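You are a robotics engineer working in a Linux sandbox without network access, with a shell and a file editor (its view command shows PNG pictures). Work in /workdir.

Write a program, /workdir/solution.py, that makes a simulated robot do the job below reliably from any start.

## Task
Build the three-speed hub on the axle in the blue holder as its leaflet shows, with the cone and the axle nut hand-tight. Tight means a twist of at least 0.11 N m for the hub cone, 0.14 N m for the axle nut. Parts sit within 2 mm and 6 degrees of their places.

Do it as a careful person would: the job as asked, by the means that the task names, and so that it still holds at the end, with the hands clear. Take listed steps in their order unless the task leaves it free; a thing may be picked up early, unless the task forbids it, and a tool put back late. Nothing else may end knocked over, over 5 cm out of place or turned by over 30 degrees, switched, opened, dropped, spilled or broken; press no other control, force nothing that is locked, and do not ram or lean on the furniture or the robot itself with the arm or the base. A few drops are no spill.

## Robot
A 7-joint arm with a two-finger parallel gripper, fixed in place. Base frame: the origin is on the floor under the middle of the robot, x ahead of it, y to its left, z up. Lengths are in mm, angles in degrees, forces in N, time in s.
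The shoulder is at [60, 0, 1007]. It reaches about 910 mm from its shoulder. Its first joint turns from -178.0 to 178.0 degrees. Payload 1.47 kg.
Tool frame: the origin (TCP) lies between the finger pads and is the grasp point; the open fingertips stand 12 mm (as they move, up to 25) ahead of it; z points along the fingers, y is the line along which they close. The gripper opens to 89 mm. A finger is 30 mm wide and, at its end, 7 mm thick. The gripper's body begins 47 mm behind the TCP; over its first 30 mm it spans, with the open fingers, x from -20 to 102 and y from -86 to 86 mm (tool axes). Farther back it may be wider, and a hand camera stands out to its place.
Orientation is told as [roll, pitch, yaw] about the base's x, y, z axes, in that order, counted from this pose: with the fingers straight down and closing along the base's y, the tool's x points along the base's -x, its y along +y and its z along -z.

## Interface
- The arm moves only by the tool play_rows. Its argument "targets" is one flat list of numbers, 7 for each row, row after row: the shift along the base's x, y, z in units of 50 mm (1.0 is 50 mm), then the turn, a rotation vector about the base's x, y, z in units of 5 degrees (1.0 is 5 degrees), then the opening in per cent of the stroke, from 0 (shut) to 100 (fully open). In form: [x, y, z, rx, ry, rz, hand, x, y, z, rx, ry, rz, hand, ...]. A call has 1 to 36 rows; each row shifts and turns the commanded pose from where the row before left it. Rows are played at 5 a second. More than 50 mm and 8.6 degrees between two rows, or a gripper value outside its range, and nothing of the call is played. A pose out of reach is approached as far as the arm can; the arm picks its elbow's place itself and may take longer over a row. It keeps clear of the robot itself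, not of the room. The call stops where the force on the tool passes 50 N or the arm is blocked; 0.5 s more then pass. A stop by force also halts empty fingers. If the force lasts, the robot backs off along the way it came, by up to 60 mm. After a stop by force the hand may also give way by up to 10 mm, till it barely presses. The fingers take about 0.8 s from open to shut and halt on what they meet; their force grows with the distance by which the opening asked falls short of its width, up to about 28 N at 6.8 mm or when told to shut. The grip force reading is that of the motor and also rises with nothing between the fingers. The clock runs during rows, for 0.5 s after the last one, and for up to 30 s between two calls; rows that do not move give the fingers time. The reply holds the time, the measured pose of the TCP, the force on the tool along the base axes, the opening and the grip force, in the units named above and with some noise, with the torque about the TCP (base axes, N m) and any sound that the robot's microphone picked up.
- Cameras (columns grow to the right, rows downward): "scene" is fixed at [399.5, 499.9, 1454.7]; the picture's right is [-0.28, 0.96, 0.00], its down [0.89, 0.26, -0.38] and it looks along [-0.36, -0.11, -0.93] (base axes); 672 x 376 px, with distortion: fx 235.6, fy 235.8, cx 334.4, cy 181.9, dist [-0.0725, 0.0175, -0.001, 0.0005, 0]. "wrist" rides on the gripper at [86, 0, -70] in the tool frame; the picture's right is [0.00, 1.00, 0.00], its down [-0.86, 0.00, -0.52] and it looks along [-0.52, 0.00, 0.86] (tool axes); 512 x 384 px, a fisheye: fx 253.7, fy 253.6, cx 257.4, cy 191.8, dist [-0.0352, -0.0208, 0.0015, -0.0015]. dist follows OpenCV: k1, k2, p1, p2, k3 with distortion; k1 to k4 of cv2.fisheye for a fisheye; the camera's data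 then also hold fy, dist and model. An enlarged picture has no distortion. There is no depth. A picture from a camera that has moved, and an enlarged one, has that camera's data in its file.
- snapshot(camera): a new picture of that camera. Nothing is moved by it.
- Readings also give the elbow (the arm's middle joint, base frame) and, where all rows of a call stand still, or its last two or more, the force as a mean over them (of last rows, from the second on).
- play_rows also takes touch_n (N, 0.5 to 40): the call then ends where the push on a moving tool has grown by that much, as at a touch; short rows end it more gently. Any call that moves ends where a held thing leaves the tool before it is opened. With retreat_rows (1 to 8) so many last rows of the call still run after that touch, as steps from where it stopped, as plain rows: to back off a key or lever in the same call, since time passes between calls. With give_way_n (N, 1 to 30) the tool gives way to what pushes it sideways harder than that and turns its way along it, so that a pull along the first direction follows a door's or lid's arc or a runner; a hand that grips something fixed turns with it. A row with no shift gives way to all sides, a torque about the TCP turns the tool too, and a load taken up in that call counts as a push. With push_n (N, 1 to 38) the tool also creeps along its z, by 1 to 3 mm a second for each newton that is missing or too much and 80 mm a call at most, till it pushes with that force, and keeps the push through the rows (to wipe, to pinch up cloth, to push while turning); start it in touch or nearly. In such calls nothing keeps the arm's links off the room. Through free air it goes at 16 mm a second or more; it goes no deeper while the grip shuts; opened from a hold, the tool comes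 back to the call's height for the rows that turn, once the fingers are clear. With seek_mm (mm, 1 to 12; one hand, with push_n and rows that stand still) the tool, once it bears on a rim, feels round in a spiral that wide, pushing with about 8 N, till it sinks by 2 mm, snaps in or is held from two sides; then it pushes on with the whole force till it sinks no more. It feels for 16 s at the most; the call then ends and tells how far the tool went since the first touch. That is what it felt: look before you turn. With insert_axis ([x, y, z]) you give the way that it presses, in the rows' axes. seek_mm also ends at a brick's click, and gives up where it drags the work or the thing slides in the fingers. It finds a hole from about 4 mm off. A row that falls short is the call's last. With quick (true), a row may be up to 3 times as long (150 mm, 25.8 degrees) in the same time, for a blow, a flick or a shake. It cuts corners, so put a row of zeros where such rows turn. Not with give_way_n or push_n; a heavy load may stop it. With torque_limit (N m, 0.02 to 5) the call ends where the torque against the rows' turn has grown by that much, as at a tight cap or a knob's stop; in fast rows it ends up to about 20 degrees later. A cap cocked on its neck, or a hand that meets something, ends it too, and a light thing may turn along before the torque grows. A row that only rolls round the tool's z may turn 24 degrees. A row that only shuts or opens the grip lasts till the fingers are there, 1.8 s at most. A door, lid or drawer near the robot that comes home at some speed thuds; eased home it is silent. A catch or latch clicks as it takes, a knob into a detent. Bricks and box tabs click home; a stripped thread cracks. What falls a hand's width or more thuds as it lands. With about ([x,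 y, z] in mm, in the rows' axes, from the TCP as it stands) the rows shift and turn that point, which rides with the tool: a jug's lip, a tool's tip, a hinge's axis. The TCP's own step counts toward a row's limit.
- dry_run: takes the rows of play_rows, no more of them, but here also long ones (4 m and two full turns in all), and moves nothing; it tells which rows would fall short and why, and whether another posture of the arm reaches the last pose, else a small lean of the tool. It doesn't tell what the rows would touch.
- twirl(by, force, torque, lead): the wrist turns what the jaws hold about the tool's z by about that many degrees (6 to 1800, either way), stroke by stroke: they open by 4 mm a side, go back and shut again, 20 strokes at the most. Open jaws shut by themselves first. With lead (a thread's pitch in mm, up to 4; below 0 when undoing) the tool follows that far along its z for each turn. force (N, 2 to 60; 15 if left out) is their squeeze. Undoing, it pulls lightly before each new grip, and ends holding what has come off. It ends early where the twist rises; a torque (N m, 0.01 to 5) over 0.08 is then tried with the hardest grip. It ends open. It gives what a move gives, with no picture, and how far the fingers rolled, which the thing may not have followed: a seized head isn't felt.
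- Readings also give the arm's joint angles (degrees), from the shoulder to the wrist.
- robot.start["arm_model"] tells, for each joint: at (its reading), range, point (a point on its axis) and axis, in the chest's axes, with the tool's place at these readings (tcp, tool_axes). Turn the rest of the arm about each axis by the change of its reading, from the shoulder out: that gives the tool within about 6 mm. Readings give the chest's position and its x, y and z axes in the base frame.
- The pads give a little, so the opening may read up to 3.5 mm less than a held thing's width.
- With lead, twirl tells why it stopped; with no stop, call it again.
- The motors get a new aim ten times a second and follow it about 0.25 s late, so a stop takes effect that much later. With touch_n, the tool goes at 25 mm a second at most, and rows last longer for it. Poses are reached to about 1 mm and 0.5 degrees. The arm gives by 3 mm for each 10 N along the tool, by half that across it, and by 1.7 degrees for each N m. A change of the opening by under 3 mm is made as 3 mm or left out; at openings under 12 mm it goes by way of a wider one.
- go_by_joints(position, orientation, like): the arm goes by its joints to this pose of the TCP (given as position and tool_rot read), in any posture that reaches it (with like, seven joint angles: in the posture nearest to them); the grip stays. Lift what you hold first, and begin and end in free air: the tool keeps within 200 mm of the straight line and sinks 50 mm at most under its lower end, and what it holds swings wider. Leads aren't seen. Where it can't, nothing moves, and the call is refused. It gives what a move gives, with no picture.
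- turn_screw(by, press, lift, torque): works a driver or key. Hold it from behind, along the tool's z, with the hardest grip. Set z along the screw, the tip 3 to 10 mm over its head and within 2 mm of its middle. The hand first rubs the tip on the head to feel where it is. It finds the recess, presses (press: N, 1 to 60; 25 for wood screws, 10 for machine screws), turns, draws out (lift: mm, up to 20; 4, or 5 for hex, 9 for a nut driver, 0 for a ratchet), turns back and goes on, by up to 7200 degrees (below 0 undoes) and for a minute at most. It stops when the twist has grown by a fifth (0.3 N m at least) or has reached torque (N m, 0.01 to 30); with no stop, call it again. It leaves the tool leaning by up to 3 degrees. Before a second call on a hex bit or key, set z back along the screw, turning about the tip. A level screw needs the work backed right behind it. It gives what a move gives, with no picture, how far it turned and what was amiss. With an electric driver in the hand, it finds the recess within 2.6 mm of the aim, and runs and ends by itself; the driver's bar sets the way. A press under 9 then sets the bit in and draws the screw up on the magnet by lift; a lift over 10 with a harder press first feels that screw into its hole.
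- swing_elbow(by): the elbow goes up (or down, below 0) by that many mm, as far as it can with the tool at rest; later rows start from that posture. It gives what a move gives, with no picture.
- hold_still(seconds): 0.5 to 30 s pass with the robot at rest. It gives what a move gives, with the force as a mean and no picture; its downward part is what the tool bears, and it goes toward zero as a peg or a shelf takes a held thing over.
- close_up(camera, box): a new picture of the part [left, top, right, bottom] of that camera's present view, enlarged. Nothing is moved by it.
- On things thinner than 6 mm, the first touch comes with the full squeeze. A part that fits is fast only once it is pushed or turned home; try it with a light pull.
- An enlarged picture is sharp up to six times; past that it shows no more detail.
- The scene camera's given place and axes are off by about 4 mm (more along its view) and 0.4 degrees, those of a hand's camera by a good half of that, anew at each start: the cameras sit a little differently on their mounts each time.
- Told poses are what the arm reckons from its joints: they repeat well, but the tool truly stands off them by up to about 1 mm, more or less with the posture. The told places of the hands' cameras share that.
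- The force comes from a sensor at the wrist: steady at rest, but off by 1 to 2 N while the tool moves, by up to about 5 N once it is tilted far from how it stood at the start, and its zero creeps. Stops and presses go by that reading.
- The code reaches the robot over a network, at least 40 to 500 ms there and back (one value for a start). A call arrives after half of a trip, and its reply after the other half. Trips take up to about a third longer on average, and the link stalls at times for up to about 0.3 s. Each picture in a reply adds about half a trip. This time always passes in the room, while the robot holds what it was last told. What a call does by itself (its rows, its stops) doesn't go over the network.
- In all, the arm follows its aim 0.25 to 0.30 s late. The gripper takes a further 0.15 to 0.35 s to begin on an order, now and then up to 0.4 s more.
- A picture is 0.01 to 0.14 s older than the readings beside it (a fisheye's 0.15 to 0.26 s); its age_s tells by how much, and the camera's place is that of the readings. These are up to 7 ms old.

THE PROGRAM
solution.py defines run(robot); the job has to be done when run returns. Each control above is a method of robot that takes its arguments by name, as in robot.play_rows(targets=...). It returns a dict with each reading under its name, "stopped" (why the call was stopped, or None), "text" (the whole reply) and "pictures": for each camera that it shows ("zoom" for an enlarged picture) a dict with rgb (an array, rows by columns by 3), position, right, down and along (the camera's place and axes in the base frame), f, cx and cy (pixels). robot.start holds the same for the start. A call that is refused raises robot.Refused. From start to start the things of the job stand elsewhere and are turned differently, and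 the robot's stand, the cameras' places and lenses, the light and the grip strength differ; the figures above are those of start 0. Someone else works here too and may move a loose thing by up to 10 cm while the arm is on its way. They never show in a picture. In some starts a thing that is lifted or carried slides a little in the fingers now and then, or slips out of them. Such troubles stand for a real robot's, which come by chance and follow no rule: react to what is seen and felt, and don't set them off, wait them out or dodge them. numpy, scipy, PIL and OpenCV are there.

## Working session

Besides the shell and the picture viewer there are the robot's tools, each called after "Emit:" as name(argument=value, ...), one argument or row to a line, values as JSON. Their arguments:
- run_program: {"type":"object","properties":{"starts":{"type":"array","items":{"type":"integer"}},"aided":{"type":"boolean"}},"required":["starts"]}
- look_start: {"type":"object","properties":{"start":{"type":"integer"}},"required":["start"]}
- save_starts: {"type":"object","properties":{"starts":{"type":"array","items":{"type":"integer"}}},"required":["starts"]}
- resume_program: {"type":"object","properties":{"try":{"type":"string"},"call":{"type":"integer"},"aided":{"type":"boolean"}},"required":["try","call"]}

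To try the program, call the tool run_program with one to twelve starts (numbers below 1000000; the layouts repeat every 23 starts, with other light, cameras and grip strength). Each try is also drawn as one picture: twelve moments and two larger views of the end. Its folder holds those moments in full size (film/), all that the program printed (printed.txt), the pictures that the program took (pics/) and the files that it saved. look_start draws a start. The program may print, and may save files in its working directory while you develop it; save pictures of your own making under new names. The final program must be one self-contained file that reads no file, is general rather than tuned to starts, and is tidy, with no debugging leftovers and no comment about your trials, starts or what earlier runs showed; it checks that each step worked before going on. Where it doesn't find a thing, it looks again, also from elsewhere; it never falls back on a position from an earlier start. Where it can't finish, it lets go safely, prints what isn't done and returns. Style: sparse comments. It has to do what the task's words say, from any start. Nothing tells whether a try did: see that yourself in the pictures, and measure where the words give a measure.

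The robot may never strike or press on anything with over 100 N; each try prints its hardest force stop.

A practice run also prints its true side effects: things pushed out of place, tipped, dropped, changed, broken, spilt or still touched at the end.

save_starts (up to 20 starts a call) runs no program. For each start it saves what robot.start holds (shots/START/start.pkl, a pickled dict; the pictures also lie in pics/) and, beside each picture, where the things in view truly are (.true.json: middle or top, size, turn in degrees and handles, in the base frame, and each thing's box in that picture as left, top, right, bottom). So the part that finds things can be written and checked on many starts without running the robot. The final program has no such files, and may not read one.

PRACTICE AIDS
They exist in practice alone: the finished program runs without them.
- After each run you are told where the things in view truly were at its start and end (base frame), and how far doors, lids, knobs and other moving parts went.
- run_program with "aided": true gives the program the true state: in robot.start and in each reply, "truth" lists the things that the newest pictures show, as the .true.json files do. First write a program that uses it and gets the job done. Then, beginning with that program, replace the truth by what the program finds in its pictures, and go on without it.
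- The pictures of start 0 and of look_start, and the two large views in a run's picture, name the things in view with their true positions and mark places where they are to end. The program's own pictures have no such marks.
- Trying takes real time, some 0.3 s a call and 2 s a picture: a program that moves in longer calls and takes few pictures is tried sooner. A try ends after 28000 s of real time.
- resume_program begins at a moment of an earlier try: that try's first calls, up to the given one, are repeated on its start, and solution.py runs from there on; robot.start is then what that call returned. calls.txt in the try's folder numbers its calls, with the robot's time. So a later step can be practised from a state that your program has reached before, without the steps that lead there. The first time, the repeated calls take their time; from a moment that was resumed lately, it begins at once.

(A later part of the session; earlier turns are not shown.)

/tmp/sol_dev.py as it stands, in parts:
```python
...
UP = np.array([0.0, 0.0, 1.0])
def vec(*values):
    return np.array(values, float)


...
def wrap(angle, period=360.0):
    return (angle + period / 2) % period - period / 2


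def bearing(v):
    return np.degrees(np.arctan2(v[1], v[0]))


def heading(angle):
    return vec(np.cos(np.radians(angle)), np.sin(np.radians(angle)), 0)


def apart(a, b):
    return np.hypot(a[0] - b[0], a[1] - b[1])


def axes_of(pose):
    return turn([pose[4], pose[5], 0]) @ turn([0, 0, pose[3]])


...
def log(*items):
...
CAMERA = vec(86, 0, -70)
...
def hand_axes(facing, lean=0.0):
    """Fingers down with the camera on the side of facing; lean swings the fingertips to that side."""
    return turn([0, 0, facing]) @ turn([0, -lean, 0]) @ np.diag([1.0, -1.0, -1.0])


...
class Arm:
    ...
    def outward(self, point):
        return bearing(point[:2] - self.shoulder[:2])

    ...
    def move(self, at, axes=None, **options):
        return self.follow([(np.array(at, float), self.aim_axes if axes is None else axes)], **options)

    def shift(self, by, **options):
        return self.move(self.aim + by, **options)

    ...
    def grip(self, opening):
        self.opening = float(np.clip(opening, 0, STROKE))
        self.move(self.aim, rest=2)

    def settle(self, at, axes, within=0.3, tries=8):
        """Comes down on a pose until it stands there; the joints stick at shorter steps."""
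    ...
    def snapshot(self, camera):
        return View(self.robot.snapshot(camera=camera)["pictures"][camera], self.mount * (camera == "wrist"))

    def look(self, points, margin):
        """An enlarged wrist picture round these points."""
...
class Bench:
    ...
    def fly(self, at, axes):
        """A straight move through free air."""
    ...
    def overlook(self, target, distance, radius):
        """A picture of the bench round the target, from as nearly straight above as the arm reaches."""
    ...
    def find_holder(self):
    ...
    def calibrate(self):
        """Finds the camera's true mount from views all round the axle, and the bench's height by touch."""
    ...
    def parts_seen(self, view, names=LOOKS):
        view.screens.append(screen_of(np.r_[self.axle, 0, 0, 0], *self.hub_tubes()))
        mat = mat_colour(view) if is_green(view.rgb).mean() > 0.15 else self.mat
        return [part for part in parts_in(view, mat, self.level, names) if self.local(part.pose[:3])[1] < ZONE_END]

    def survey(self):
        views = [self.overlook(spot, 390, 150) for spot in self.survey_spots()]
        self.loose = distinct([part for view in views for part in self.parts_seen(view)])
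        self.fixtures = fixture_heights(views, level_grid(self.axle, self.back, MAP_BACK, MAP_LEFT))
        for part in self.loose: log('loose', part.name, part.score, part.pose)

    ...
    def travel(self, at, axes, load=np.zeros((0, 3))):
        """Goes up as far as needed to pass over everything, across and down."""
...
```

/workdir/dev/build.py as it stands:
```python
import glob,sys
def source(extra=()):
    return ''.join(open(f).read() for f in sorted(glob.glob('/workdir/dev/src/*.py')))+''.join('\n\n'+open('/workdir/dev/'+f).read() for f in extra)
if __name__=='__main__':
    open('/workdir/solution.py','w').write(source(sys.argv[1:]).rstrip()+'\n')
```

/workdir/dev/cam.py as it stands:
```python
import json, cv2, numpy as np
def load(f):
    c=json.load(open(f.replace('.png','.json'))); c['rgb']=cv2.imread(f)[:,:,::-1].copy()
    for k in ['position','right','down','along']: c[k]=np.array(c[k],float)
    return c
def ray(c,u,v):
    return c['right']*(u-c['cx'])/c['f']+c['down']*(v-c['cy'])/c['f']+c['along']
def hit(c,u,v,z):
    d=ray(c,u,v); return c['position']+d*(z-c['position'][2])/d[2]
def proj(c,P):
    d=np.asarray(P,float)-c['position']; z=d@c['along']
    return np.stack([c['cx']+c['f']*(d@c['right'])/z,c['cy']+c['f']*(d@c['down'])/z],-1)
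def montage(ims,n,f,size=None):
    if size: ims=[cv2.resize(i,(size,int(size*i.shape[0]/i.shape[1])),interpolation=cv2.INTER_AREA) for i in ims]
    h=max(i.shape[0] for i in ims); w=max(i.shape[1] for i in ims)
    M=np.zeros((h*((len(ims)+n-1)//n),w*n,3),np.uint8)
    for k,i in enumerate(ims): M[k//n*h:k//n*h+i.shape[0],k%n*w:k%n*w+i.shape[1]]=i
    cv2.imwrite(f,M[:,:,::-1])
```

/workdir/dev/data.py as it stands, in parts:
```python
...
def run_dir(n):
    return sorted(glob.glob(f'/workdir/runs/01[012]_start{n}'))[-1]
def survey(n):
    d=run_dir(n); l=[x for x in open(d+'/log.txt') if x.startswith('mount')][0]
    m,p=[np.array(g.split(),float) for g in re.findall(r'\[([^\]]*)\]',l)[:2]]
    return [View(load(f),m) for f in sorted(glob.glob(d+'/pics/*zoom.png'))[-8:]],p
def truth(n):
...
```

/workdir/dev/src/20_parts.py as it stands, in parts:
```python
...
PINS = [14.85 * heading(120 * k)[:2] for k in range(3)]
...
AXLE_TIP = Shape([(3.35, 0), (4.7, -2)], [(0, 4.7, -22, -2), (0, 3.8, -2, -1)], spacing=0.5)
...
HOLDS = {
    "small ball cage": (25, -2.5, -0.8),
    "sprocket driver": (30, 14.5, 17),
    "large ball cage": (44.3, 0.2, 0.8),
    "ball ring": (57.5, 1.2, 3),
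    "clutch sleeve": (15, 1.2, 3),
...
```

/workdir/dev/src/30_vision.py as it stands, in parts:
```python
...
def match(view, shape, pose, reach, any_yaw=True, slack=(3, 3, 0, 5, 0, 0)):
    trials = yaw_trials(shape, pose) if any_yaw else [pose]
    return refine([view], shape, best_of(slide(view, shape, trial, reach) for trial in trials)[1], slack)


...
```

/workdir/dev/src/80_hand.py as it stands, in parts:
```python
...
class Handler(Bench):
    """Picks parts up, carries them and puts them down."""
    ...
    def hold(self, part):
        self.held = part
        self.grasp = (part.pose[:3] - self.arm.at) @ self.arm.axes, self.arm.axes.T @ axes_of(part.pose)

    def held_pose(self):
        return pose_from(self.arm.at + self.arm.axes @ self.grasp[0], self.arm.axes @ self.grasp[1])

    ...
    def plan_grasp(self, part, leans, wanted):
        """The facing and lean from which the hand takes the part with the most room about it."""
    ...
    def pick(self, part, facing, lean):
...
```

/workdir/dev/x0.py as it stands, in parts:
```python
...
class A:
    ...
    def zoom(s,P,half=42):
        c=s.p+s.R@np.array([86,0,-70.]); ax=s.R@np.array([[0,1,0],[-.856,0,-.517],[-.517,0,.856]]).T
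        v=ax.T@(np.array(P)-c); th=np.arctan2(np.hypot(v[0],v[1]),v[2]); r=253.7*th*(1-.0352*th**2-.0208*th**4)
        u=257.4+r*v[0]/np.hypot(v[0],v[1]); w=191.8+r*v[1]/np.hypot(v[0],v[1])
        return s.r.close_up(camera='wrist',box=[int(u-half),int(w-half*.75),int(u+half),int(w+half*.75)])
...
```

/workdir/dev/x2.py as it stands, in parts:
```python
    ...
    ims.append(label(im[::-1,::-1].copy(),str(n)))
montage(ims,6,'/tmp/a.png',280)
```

```bash
cd /workdir; grep -v -E '^(cal|loose|holder)' $(ls -d runs/* | tail -1)/log.txt
```

```text
mount [-1.07 -2.08 -0.32 -0.10 -0.11 -0.23] [538.71 184.74 739.80 0.24 -0.06 0.12] [0.75 0.67 0.73 0.75 0.74]
plan small ball cage [0.00 53.25 28]
travel 85.36 [359.17 400.38 825.16]
near small ball cage 0.77 [361.66 401.61 758.80 0.00 0.00 0.00]
down [-0.23 0.44 0.14] None [0.20 -0.40 0.20]
shut 24.80 21.90 [0.20 -0.10 0.20] [-0.23 0.54 0.44]
lifted 24.80 [0.30 -0.10 -0.10] None
travel 70.36 [505.36 171.86 925.60]
inhand 0.75 [0.47 0.05 0.00 0.00 0.00 0.00] tilt 0.76 [506.74 172.11 898.20 -32.26 0.29 0.90] tip 0.75 [0.38 0.16 0.00] 24.80
entry [-0.11 -0.29 -10.70] None [0.30 -0.10 -0.20]
seat small ball cage [0.18 -0.42 71.40] [-0.21 -0.69 -79.60] stopped in row 25: the force on the tool changed by as much as was asked; the commanded pose now lies on the row's line, as far along as the tool got [0.10 0.10 -0.10] 24.80
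plan sprocket driver [0.00 48.65 28]
travel 203.19 [491.18 489.82 822.99]
near sprocket driver 0.64 [493.86 491.81 739.80 12.07 0.00 0.00]
down [-0.00 -0.49 0.41] None [0.70 0.20 -0.30]
shut 30.10 23.00 [1.00 0.60 1.70] [-0.20 0.01 0.61]
lifted 30.10 [0.20 -0.50 -2.00] None
travel 68.19 [479.54 161.88 942.60]
inhand 0.55 [0.84 -0.03 0.00 -0.36 0.00 0.00] tilt 0.54 [483.30 163.61 898.21 -15.72 0.34 -0.03] tip 0.66 [0.57 0.32 0.00] 30.10
entry [0.04 0.12 -11.20] None [0.50 -0.10 -1.90]
seat sprocket driver [0.51 0.37 53.51] [-0.06 -0.18 -97.50] stopped in row 32: the force on the tool changed by as much as was asked; the commanded pose now lies on the row's line, as far along as the tool got [-0.40 -0.30 0.00] 30.10
plan large ball cage [40.00 40.69 28]
travel 127.81 [385.29 193.12 807.61]
near large ball cage 0.75 [384.74 192.11 739.80 0.00 0.00 0.00]
down [-0.13 -0.08 -0.31] None [0.90 -0.60 -0.20]
shut 44.50 27.30 [0.70 -0.40 0.10] [-0.23 -0.18 0.29]
lifted 44.50 [0.10 -0.50 -0.40] None
travel 52.81 [498.36 169.15 926.90]
inhand 0.73 [0.30 0.05 0.00 0.00 0.00 0.00] tilt 0.74 [497.93 168.56 899.10 -19.64 -0.42 0.49] tip 0.83 [0.47 0.20 0.00] 44.50
entry [-0.01 -0.20 -9.60] None [0.30 -0.50 0.20]
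seat large ball cage [1.50 -0.29 72.00] [0.99 -0.40 -79.00] stopped in row 26: the force on the tool changed by as much as was asked; the commanded pose now lies on the row's line, as far along as the tool got [-3.80 -2.00 2.70] 44.50
plan ball ring [0.00 33.34 28]
travel 187.01 [537.90 314.22 806.81]
near ball ring 0.63 [538.10 313.86 739.80 0.00 0.00 0.00]
down [0.20 0.11 -0.41] None [0.80 -0.40 0.10]
shut 57.90 24.40 [0.70 -0.50 0.10] [0.20 0.11 -0.11]
lifted 57.90 [0.50 0.00 -1.30] None
travel 192.01 [491.56 166.52 925.70]
inhand 0.08 [0.07 -1.34 0.00 0.00 0.00 0.00] tilt 0.08 [491.72 165.29 898.50 -12.21 -0.09 0.07] tip 0.76 [0.47 0.18 0.00] 48.00
entry [0.05 -0.52 -10.10] None [0.60 -0.60 -0.10]
seat ball ring [0.78 -0.75 72.80] [0.25 -0.92 -78.20] stopped in row 25: the force on the tool changed by as much as was asked; the commanded pose now lies on the row's line, as far along as the tool got [0.80 0.00 0.20] 48.00
plan clutch sleeve [0.00 7.44 28]
travel 190.11 [480.18 54.66 809.91]
near clutch sleeve 0.75 [482.05 53.68 739.80 0.00 0.00 0.00]
down [-0.29 0.05 -0.11] None [0.10 0.00 0.10]
shut 14.70 21.40 [0.00 -0.20 0.40] [-0.29 -0.05 -0.01]
lifted 14.70 [0.40 -0.10 -0.20] None
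travel 75.11 [509.22 173.35 928.89]
inhand 0.68 [0.53 -0.02 0.00 0.00 0.00 0.00] tilt 0.67 [510.97 173.55 899.00 13.10 -0.49 0.16] tip 0.69 [0.47 0.08 0.00] 14.70
entry [0.38 0.05 -10.99] None [0.80 -0.10 0.00]
seat clutch sleeve [0.49 0.31 68.00] [0.08 0.25 -82.99] stopped in row 26: the force on the tool changed by as much as was asked; the commanded pose now lies on the row's line, as far along as the tool got [0.70 0.00 0.20] 14.70
plan sliding clutch [41.70 357.37 28]
travel 189.28 [633.86 466.09 809.08]
near sliding clutch 0.62 [635.49 465.84 739.80 87.20 0.00 0.00]
down [-0.18 -0.36 0.12] None [0.80 -0.40 0.20]
shut 33.90 22.40 [0.90 -0.30 0.40] [-0.28 -0.26 0.32]
lifted 33.90 [0.30 -0.20 -0.30] None
travel 194.28 [501.67 170.43 928.40]
inhand 0.61 [-0.09 -0.37 0.00 -0.09 0.00 0.00] tilt 0.61 [502.64 170.14 898.30 110.95 -0.04 1.63] tip 0.76 [0.49 0.19 0.00] 33.90
entry [0.19 0.12 -10.90] None [0.90 -0.30 -0.30]
seat sliding clutch [1.15 0.40 78.70] [0.69 0.12 -72.30] stopped in row 23: the force on the tool changed by as much as was asked; the commanded pose now lies on the row's line, as far along as the tool got [0.10 -0.40 0.80] 33.90
plan planet carrier [0.00 55.92 28]
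travel 187.20 [384.31 479.16 807.00]
near planet carrier 0.62 [384.63 477.16 739.80 94.09 0.00 0.00]
down [-0.48 -0.36 -0.40] None [0.40 -0.30 0.00]
shut 48.80 23.10 [0.20 -0.30 -0.10] [-0.28 -0.46 -0.10]
lifted 48.80 [0.20 -0.20 -0.80] None
travel 52.20 [496.23 168.33 925.90]
inhand 0.56 [0.23 -0.15 0.00 -0.18 0.00 0.00] tilt 0.56 [495.34 166.26 899.40 59.12 -0.69 0.39] tip 0.81 [0.46 0.26 0.00] 48.80
entry [0.19 -0.57 -9.30] None [0.30 -0.10 -0.70]
seat planet carrier [0.67 -0.28 86.40] [0.19 -0.47 -64.60] stopped in row 20: the force on the tool changed by as much as was asked; the commanded pose now lies on the row's line, as far along as the tool got [0.70 0.20 0.60] 48.80
```

```bash
cd /workdir/dev; cat > m.py <<'E'
import sys,glob
from cam import *
d=sorted(glob.glob('/workdir/runs/'+sys.argv[1]+'*'))[-1]
fs=sorted(glob.glob(d+'/pics/*zoom.png'),key=lambda f:int(f.split('/')[-1].split('_')[0]))
sel=eval('fs['+sys.argv[2]+']') if ':' in sys.argv[2] else [f for k in sys.argv[2].split(',') for f in fs if int(f.split('/')[-1].split('_')[0])==int(k)]
ims=[]
for f in sel:
    im=load(f)['rgb'][::-1,::-1].copy(); cv2.putText(im,f.split('/')[-1][:-9],(5,30),0,1,(255,255,0),2); ims.append(im)
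montage(ims,int(sys.argv[3]),'/tmp/a.png',int(sys.argv[4]))
E
python3 m.py 013 14: 8 240
```

```text
(no output)
```

View /tmp/a.png

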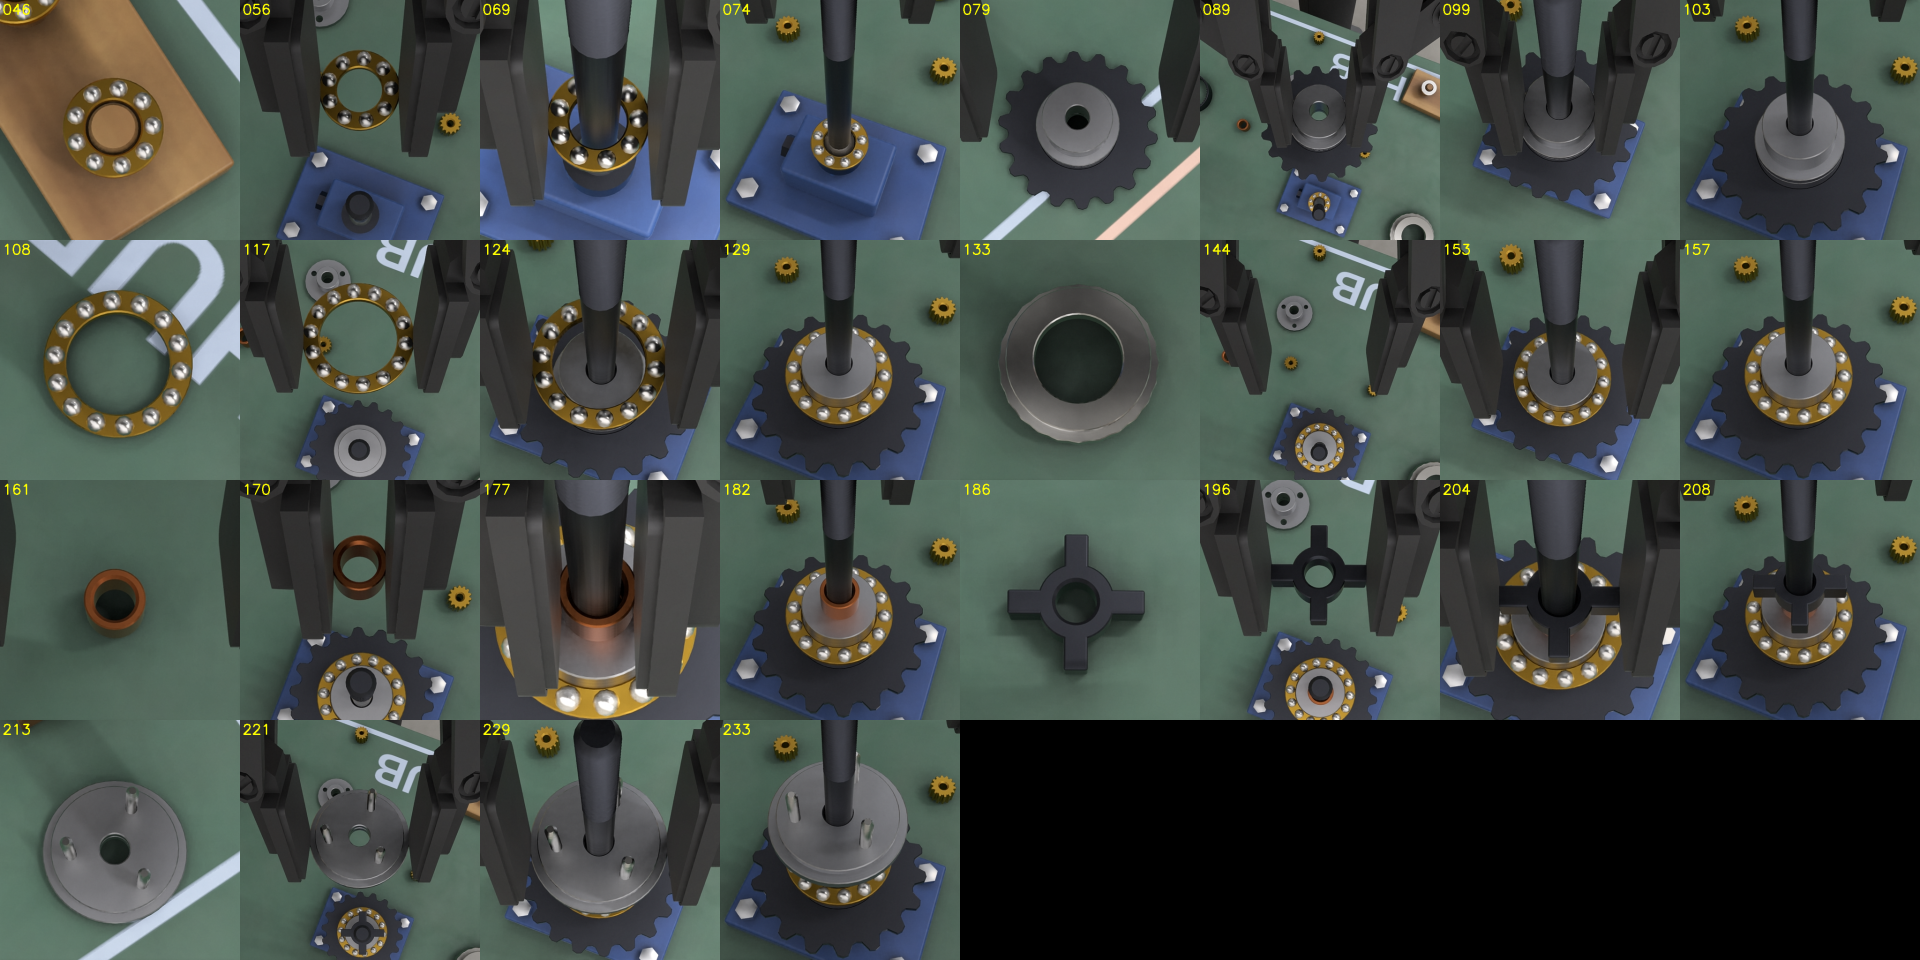

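```bash
cd /workdir/dev
cat > t_a.py <<'E'
ORDER=["small ball cage","sprocket driver","large ball cage","ball ring","clutch sleeve","sliding clutch","planet carrier","sun gear"]+["planet gear"]*3+["gear ring","carrier cover","thrust washer","hub shell","small ball cage","hub cone"]
def run(robot):
    b=Handler(robot); arm=b.arm; b.find_holder(); b.calibrate(); b.survey(); pins=[]
    for name in ORDER:
      for attempt in range(3):
        part=max((p for p in b.loose if p.name==name),key=lambda p:p.score); origin=part.pose[:3].copy()
        facing,lean=b.plan_grasp(part,range(38,66,4),38) if name!='hub cone' else b.plan_grasp(part,[0],0)
        b.pick(part,facing,lean)
        facing=arm.outward(b.axle); off=np.zeros(3)
        if name=='planet gear':
            off=pins[-1]; facing+=wrap(bearing(off)-facing,180)
        if name=='carrier cover':
            facing+=wrap(cyaw-bearing((hand_axes(facing,lean)@b.grasp[1])[:,0]),120)
        axes=hand_axes(facing,lean)
        b.travel(b.tip+8*UP-(part.shape.radius+22)*heading(facing)-axes@b.grasp[0],axes,b.load())
        if arm.width<HOLDS[name][0]-3:
            log('LOST'); b.loose+=[p for p in b.parts_seen(b.overlook(origin,350,130),[name]) if all(apart(p.pose,q.pose)>5 for q in b.loose)]; continue
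        p0=b.held_pose()
        view=arm.look([b.tip,p0[:3]-part.shape.radius*heading(facing)+part.shape.height*UP],12)
        s,part.pose=match(view,part.shape,p0,4,False)
        s2,tip=match(view,AXLE_TIP,np.r_[b.tip,0,0,0],4)
        log('inhand',s,part.pose-p0,'tip',s2,tip[:3]-b.tip,arm.width)
        b.hold(part)
        at=tip[:3]+off-axes@b.grasp[0]
        arm.move(at+8*UP); arm.settle(at+3*UP,axes)
        arm.move(at-10*UP,step=1.5,touch_n=4)
        if not arm.stopped:
            arm.move(at-115*UP,step=3,touch_n=4)
        log('seat',name,b.held_pose()[:3]-b.axle,arm.at-at,(arm.stopped or '')[:60],arm.force,arm.width)
        if name=='hub cone': arm.look(b.held_pose()[:3],30); return
        arm.grip(arm.width+6)
        arm.move(at+8*UP,step=20)
        b.fly(b.tip+25*UP-120*heading(facing),axes)
        view=arm.look(b.axle+90*UP,50)
        if name=='planet gear': pins.pop()
        if name=='planet carrier':
            s,p=match(view,part.shape,np.r_[b.axle+86.5*UP,part.pose[3],0,0],3,False); log('carrier',s,p,part.pose); cyaw=p[3]
            pins=[axes_of(p)@np.r_[q,0] for q in PINS]
        break
E
python3 build.py t_a.py
```

```text
(no output)
```

Emit:
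run_program(
  starts=[6],
)

```text
start 6: the program crashed; ended at 337 s after 165 calls; force stops 3, the hardest at 50 N; side effects: none; picture: runs/014_start6/film.png
truly, at the start (base frame, mm): small ball cage middle [362.0, 403.0, 761.0], turned -94.0 degrees; sprocket driver middle [494.0, 493.0, 753.0], turned 12.0 degrees; large ball cage middle [386.0, 193.0, 743.0], turned -82.0 degrees; ball ring middle [539.0, 315.0, 747.0], turned 139.0 degrees; clutch sleeve middle [483.0, 54.0, 745.0], turned 73.0 degrees; sliding clutch middle [636.0, 466.0, 744.0], turned -93.0 degrees; planet carrier middle [385.0, 478.0, 751.0], turned 64.0 degrees; sun gear middle [619.0, 271.0, 744.0], turned -4.0 degrees; planet gear middle [465.0, 121.0, 744.0], turned -59.0 degrees; planet gear middle [459.0, 219.0, 744.0], turned -132.0 degrees; planet gear middle [332.0, 104.0, 744.0], turned -125.0 degrees; gear ring middle [468.0, -28.0, 746.0], turned 75.0 degrees; carrier cover middle [408.0, 103.0, 745.0], turned -130.0 degrees; thrust washer middle [355.0, 311.0, 760.0], turned -94.0 degrees; hub shell middle [576.0, -72.0, 774.0], turned -136.0 degrees; small ball cage middle [358.0, 357.0, 761.0], turned -94.0 degrees
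truly, at the end (base frame, mm): small ball cage middle [484.0, 200.0, 742.0], turned 10.0 degrees; sprocket driver middle [540.0, 185.0, 793.0], turned -23.0 degrees; large ball cage middle [540.0, 185.0, 796.0], turned -132.0 degrees; ball ring middle [540.0, 185.0, 797.0], turned 120.0 degrees; clutch sleeve middle [540.0, 185.0, 812.0], turned 86.0 degrees; sliding clutch middle [636.0, 466.0, 744.0], turned -93.0 degrees; planet carrier middle [385.0, 478.0, 751.0], turned 64.0 degrees; sun gear middle [619.0, 271.0, 744.0], turned -4.0 degrees; planet gear middle [465.0, 121.0, 744.0], turned -59.0 degrees; planet gear middle [459.0, 219.0, 744.0], turned -132.0 degrees; planet gear middle [332.0, 104.0, 744.0], turned -125.0 degrees; gear ring middle [468.0, -28.0, 746.0], turned 75.0 degrees; carrier cover middle [408.0, 103.0, 745.0], turned -130.0 degrees; thrust washer middle [355.0, 311.0, 760.0], turned -94.0 degrees; small ball cage middle [358.0, 357.0, 761.0], turned -94.0 degrees; lock washer middle [351.0, 265.0, 760.0], turned -94.0 degrees
Traceback (most recent call last):
  File "solution.py", line 1031, in run
    b.pick(part,facing,lean)
    ~~~~~~^^^^^^^^^^^^^^^^^^
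  File "solution.py", line 1003, in pick
    self.travel(at + 40 * UP, axes)
    ~~~~~~~~~~~^^^^^^^^^^^^^^^^^^^^
  File "solution.py", line 946, in travel
    self.fly(at, axes)
    ~~~~~~~~^^^^^^^^^^
  File "solution.py", line 814, in fly
    raise Trouble("the arm does not get to its aim")
<run_path>.Trouble: the arm does not get to its aim
```

```bash
cd /workdir; grep -E '^(seat|LOST|inhand|carrier|mount)' $(ls -d runs/* | tail -1)/log.txt | sed 's/stopped in row//; s/the force on the tool changed by.\{0,9\}//'; cd dev; python3 m.py 014 -33: 8 240
```

```text
mount [-1.20 -2.16 -0.35 -0.10 -0.07 -0.23] [538.73 184.79 739.80 0.26 -0.07 0.10] [0.75 0.57 0.72 0.75 0.75]
inhand 0.79 [0.17 -0.13 0.00 0.00 0.00 0.00] tip 0.74 [0.55 0.17 0.00] 24.80
seat small ball cage [-0.78 0.23 48.28] [-1.31 0.12 -102.71]  33:  [0.40 0.10 0.10] 16.30
inhand 0.51 [0.39 0.03 0.00 -0.09 0.00 0.00] tip 0.67 [0.43 0.55 0.00] 30.10
seat sprocket driver [-0.46 0.79 141.53] [-0.96 0.20 -9.48]  2: a [1.70 -1.60 -1.00] 29.60
inhand 0.70 [0.48 -0.40 0.00 0.00 0.00 0.00] tip 0.69 [1.10 0.16 0.00] 43.50
seat large ball cage [1.46 0.16 53.51] [0.33 0.06 -97.50]  32:  [0.40 -0.20 -0.10] 43.50
LOST
inhand 0.58 [0.32 -0.13 0.00 0.00 0.00 0.00] tip 0.65 [0.72 0.50 0.00] 57.60
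seat ball ring [1.15 0.58 54.30] [0.49 0.04 -96.69]  31:  [0.70 0.00 -1.10] 57.30
inhand 0.73 [0.05 -0.29 0.00 0.00 0.00 0.00] tip 0.73 [0.68 0.42 0.00] 14.70
seat clutch sleeve [0.45 0.48 66.18] [-0.14 0.11 -84.80]  27:  [0.30 -0.40 1.30] 14.70
```

View /tmp/a.png

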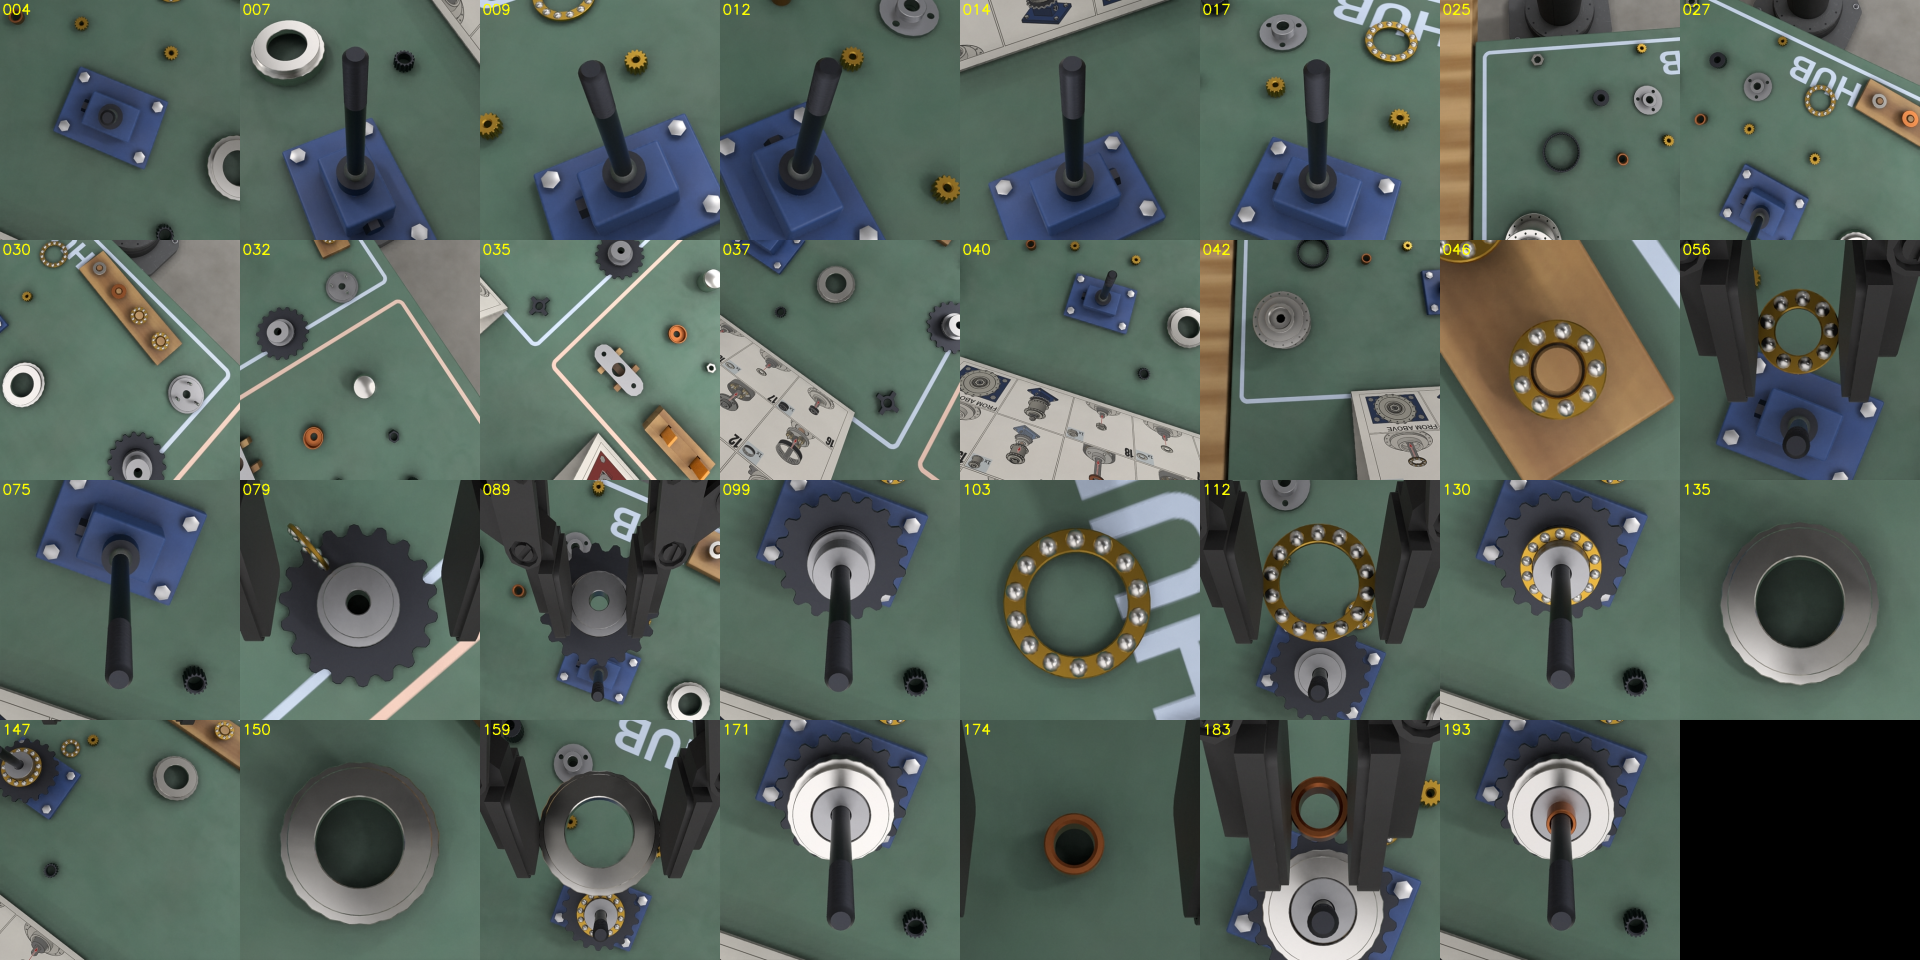

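```bash
cd /workdir/runs/014_start6; sed -n '44,66p;155,170p' calls.txt | cut -c1-220; tail -3 log.txt; grep -E "^(plan|travel)" log.txt | head -8
```

```text
44 102.2 s close_up
45 103.5 s play_rows
46 105.2 s play_rows
47 107.2 s play_rows
48 109.5 s play_rows
49 111.2 s play_rows
50 112.8 s play_rows
51 113.7 s play_rows
52 115.4 s play_rows
53 117.1 s play_rows
54 120.0 s play_rows
55 127.5 s play_rows
56 129.4 s play_rows
57 131.6 s play_rows
58 133.5 s play_rows
59 133.9 s close_up
60 138.8 s play_rows
61 140.2 s play_rows
62 140.6 s close_up
63 142.4 s play_rows
64 144.3 s play_rows
65 146.3 s play_rows
66 148.4 s play_rows
155 313.8 s play_rows
156 316.5 s play_rows
157 322.7 s play_rows
158 324.6 s play_rows
159 326.6 s play_rows
160 328.5 s play_rows
161 328.9 s close_up
162 333.6 s play_rows
163 334.7 s play_rows
164 335.8 s play_rows
165 336.9 s play_rows
seat clutch sleeve [0.45 0.48 66.18] [-0.14 0.11 -84.80] stopped in row 27: the force on the tool changed by as much  [0.30 -0.40 1.30] 14.70
plan sliding clutch [41.67 357.38 38]
travel 69.17 [629.83 466.09 808.97]
plan small ball cage [0.00 53.21 38]
travel 85.21 [357.00 396.99 825.01]
travel 70.21 [501.39 170.36 925.01]
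plan sprocket driver [0.00 48.65 38]
travel 83.05 [488.97 487.29 822.85]
travel 68.05 [476.43 160.72 942.99]
plan large ball cage [40.00 70.65 38]
travel 67.79 [383.49 189.04 807.59]
```

View /workdir/runs/014_start6/film.png

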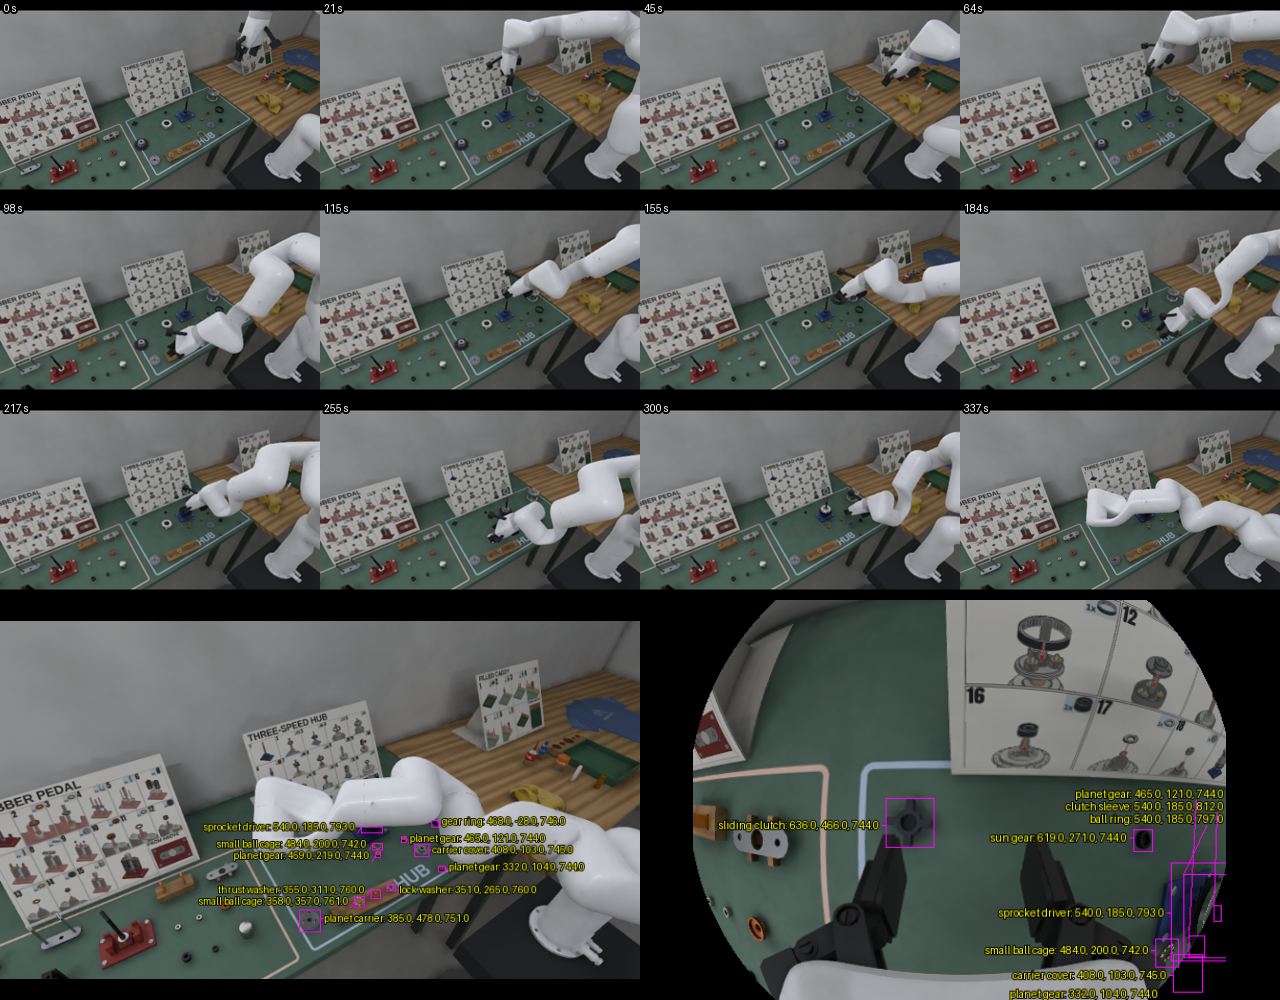

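```bash
cd /workdir/dev; python3 m.py 014 56,79,89 3 512; grep -E "^(seat|shut|lifted|down)" ../runs/014_start6/log.txt | head -8; ls ../runs/014_start6/film
```

```text
down [-0.93 0.68 -0.01] None [0.40 -0.30 0.60]
shut 24.80 22.00 [0.40 0.00 0.30] [-0.93 0.68 -0.01]
lifted 24.80 [0.30 0.00 -0.20] None
seat small ball cage [-0.78 0.23 48.28] [-1.31 0.12 -102.71] stopped in row 33: the force on the tool changed by as much  [0.40 0.10 0.10] 16.30
down [-0.28 0.38 1.05] None [0.20 -0.10 0.10]
shut 30.10 24.00 [0.40 -0.20 0.30] [-0.28 0.38 1.15]
lifted 30.10 [0.70 -0.30 -1.90] None
seat sprocket driver [-0.46 0.79 141.53] [-0.96 0.20 -9.48] stopped in row 2: the force on the tool changed by as much a [1.70 -1.60 -1.00] 29.60
00_0s.png
01_21s.png
02_45s.png
03_64s.png
04_98s.png
05_115s.png
06_155s.png
07_184s.png
08_217s.png
09_255s.png
10_300s.png
11_337s.png
```

View /tmp/a.png

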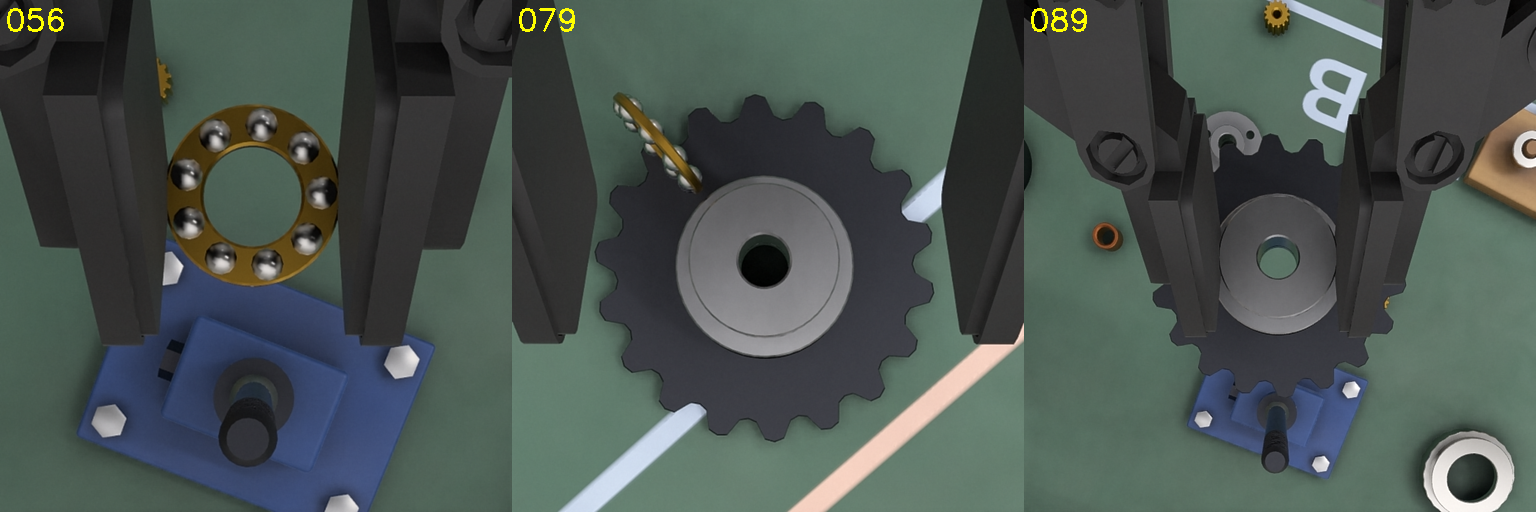

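```bash
cd /workdir/dev; cat > t_b.py <<'E'
def run(robot):
    arm=Arm(robot); arm.opening=16
    for k in range(10):
        log(arm.at,arm.width,arm.reply['grip_force'],arm.force,arm.stopped,arm.joints)
        arm.look(arm.at+arm.axes@vec(-10,0,20),30)
        arm.shift(-(5 if k<3 else 12)*UP,step=3,touch_n=4)
E
python3 build.py t_b.py
```

```text
(no output)
```

Emit:
resume_program(
  try="014_start6",
  call=53,
)

```text
start 6: the program crashed; ended at 117 s after 0 calls; force stops 3, the hardest at 50 N; side effects: none; picture: runs/015_start6/film.png
truly, at the start (base frame, mm): small ball cage middle [362.0, 403.0, 761.0], turned -94.0 degrees; sprocket driver middle [494.0, 493.0, 753.0], turned 12.0 degrees; large ball cage middle [386.0, 193.0, 743.0], turned -82.0 degrees; ball ring middle [539.0, 315.0, 747.0], turned 139.0 degrees; clutch sleeve middle [483.0, 54.0, 745.0], turned 73.0 degrees; sliding clutch middle [636.0, 466.0, 744.0], turned -93.0 degrees; planet carrier middle [385.0, 478.0, 751.0], turned 64.0 degrees; sun gear middle [619.0, 271.0, 744.0], turned -4.0 degrees; planet gear middle [465.0, 121.0, 744.0], turned -59.0 degrees; planet gear middle [459.0, 219.0, 744.0], turned -132.0 degrees; planet gear middle [332.0, 104.0, 744.0], turned -125.0 degrees; gear ring middle [468.0, -28.0, 746.0], turned 75.0 degrees; carrier cover middle [408.0, 103.0, 745.0], turned -130.0 degrees; thrust washer middle [355.0, 311.0, 760.0], turned -94.0 degrees; hub shell middle [576.0, -72.0, 774.0], turned -136.0 degrees; small ball cage middle [358.0, 357.0, 761.0], turned -94.0 degrees
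truly, at the end (base frame, mm): small ball cage middle [494.0, 460.0, 755.0], turned -89.0 degrees; sprocket driver middle [494.0, 493.0, 753.0], turned 12.0 degrees; large ball cage middle [386.0, 193.0, 743.0], turned -82.0 degrees; ball ring middle [539.0, 315.0, 747.0], turned 139.0 degrees; clutch sleeve middle [483.0, 54.0, 745.0], turned 73.0 degrees; sliding clutch middle [636.0, 466.0, 744.0], turned -93.0 degrees; planet carrier middle [385.0, 478.0, 751.0], turned 64.0 degrees; sun gear middle [619.0, 271.0, 744.0], turned -4.0 degrees; planet gear middle [465.0, 121.0, 744.0], turned -59.0 degrees; planet gear middle [459.0, 219.0, 744.0], turned -132.0 degrees; planet gear middle [332.0, 104.0, 744.0], turned -125.0 degrees; gear ring middle [468.0, -28.0, 746.0], turned 75.0 degrees; carrier cover middle [408.0, 103.0, 745.0], turned -130.0 degrees; thrust washer middle [355.0, 311.0, 760.0], turned -94.0 degrees; hub shell middle [576.0, -72.0, 774.0], turned -136.0 degrees; small ball cage middle [358.0, 357.0, 761.0], turned -94.0 degrees
Traceback (most recent call last):
  File "solution.py", line 1028, in run
    arm.look(arm.at+arm.axes@vec(-10,0,20),30)
    ~~~~~~~~^^^^^^^^^^^^^^^^^^^^^^^^^^^^^^^^^^
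  File "solution.py", line 619, in look
    lens = self.robot.start["pictures"]["wrist"]
           ~~~~~~~~~~~~~~~~~~~~~~~~~~~~^^^^^^^^^
KeyError: 'wrist'
```

```bash
cd /workdir/dev; sed -n '30,46p' ../runs/014_start6/calls.txt | tr '\n' ';'; cat > t_b.py <<'E'
def run(robot):
    robot.start['pictures']=robot.snapshot(camera='wrist')['pictures']
    arm=Arm(robot); arm.opening=16
    def rep(): log(arm.at,arm.width,arm.reply['grip_force'],arm.force,arm.stopped,arm.joints)
    rep(); arm.look(arm.at+arm.axes@vec(-10,0,20),40)
    at=arm.at+34.5*heading(21.1)
    arm.move(at); rep(); arm.look(arm.at+arm.axes@vec(-10,0,20),40)
    for k in range(8):
        arm.settle(at-5*UP,arm.aim_axes,tries=1); rep(); arm.look(arm.at+arm.axes@vec(-10,0,20),40)
E
python3 build.py t_b.py; grep -h time ../runs/014_start6/pics/0{46,56,75,79}_zoom.json | head; head -c 400 ../runs/014_start6/pics/056_zoom.json
```

```text
30 63.5 s play_rows;31 63.9 s close_up;32 66.4 s play_rows;33 66.8 s close_up;34 86.7 s play_rows;35 88.0 s play_rows;36 88.4 s close_up;37 90.1 s play_rows;38 92.0 s play_rows;39 93.9 s play_rows;40 95.8 s play_rows;41 97.5 s play_rows;42 100.5 s play_rows;43 101.8 s play_rows;44 102.2 s close_up;45 103.5 s play_rows;46 105.2 s play_rows;{"position": [522.9, 180.1, 1033.6], "right": [0.3623, -0.932, 0.0036], "down": [-0.9254, -0.3602, -0.1183], "along": [0.1115, 0.0396, -0.993], "f": 913.6, "cx": 249.3, "cy": 60.4, "age_s": 0.235}
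```

Emit:
resume_program(
  try="014_start6",
  call=44,
)

```text
start 6: the program ran to its end; ended at 124 s after 20 calls; force stops 0; side effects: hub cage0 is still touched; hub cage0 does not stay where it was left; picture: runs/016_start6/film.png
truly, at the start (base frame, mm): small ball cage middle [362.0, 403.0, 761.0], turned -94.0 degrees; sprocket driver middle [494.0, 493.0, 753.0], turned 12.0 degrees; large ball cage middle [386.0, 193.0, 743.0], turned -82.0 degrees; ball ring middle [539.0, 315.0, 747.0], turned 139.0 degrees; clutch sleeve middle [483.0, 54.0, 745.0], turned 73.0 degrees; sliding clutch middle [636.0, 466.0, 744.0], turned -93.0 degrees; planet carrier middle [385.0, 478.0, 751.0], turned 64.0 degrees; sun gear middle [619.0, 271.0, 744.0], turned -4.0 degrees; planet gear middle [465.0, 121.0, 744.0], turned -59.0 degrees; planet gear middle [459.0, 219.0, 744.0], turned -132.0 degrees; planet gear middle [332.0, 104.0, 744.0], turned -125.0 degrees; gear ring middle [468.0, -28.0, 746.0], turned 75.0 degrees; carrier cover middle [408.0, 103.0, 745.0], turned -130.0 degrees; thrust washer middle [355.0, 311.0, 760.0], turned -94.0 degrees; hub shell middle [576.0, -72.0, 774.0], turned -136.0 degrees; small ball cage middle [358.0, 357.0, 761.0], turned -94.0 degrees
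truly, at the end (base frame, mm): small ball cage middle [537.0, 188.0, 898.0], turned -119.0 degrees; sprocket driver middle [494.0, 493.0, 753.0], turned 12.0 degrees; large ball cage middle [386.0, 193.0, 743.0], turned -82.0 degrees; ball ring middle [539.0, 315.0, 747.0], turned 139.0 degrees; clutch sleeve middle [483.0, 54.0, 745.0], turned 73.0 degrees; sliding clutch middle [636.0, 466.0, 744.0], turned -93.0 degrees; planet carrier middle [385.0, 478.0, 751.0], turned 64.0 degrees; sun gear middle [619.0, 271.0, 744.0], turned -4.0 degrees; planet gear middle [465.0, 121.0, 744.0], turned -59.0 degrees; planet gear middle [459.0, 219.0, 744.0], turned -132.0 degrees; planet gear middle [332.0, 104.0, 744.0], turned -125.0 degrees; gear ring middle [468.0, -28.0, 746.0], turned 75.0 degrees; carrier cover middle [408.0, 103.0, 745.0], turned -130.0 degrees; thrust washer middle [355.0, 311.0, 760.0], turned -94.0 degrees; hub shell middle [576.0, -72.0, 774.0], turned -136.0 degrees; small ball cage middle [358.0, 357.0, 761.0], turned -94.0 degrees
```

```bash
cd /workdir/dev; cat ../runs/016*/log.txt; python3 m.py 016 : 5 300
```

```text
[500.50 171.00 925.20] 24.80 22.60 [0.50 -0.10 -0.30] None [22.70 -10.80 -2.50 154.70 -5.50 -1.90 4.20]
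[532.80 183.90 924.80] 24.80 22.50 [0.70 -0.30 0.10] None [24.20 -4.20 -3.60 148.00 -3.60 -1.60 2.80]
[532.60 183.70 919.40] 24.80 22.50 [0.30 -0.30 -0.20] None [23.80 -3.50 -3.30 148.20 -4.10 -2.60 3.30]
[534.60 179.70 919.40] 24.80 22.00 [4.00 -7.90 0.50] None [25.90 -3.50 -5.30 148.20 -0.90 -2.60 0.90]
[527.50 193.60 920.10] 24.80 23.00 [3.50 -4.80 0.10] None [23.40 -3.70 -1.70 148.30 -5.10 -2.30 4.80]
[527.90 190.30 921.10] 24.80 22.20 [-2.10 1.20 2.00] None [29.00 -3.90 -6.60 148.30 2.70 -2.20 -3.20]
[531.20 187.90 924.50] 24.80 23.10 [-4.40 6.30 4.50] None [34.70 -3.90 -11.20 147.80 11.30 -2.30 -11.50]
[537.00 176.00 915.20] 24.80 22.60 [0.60 0.70 2.00] None [37.50 -2.50 -14.40 147.50 16.90 -2.90 -16.90]
[531.90 185.50 919.90] 24.80 22.50 [-0.40 1.60 0.50] None [30.60 -3.60 -8.30 148.10 6.00 -2.30 -6.70]
[531.60 186.30 920.60] 24.80 22.80 [-0.70 3.60 0.60] None [30.30 -3.70 -8.00 148.10 5.50 -2.30 -6.30]
```

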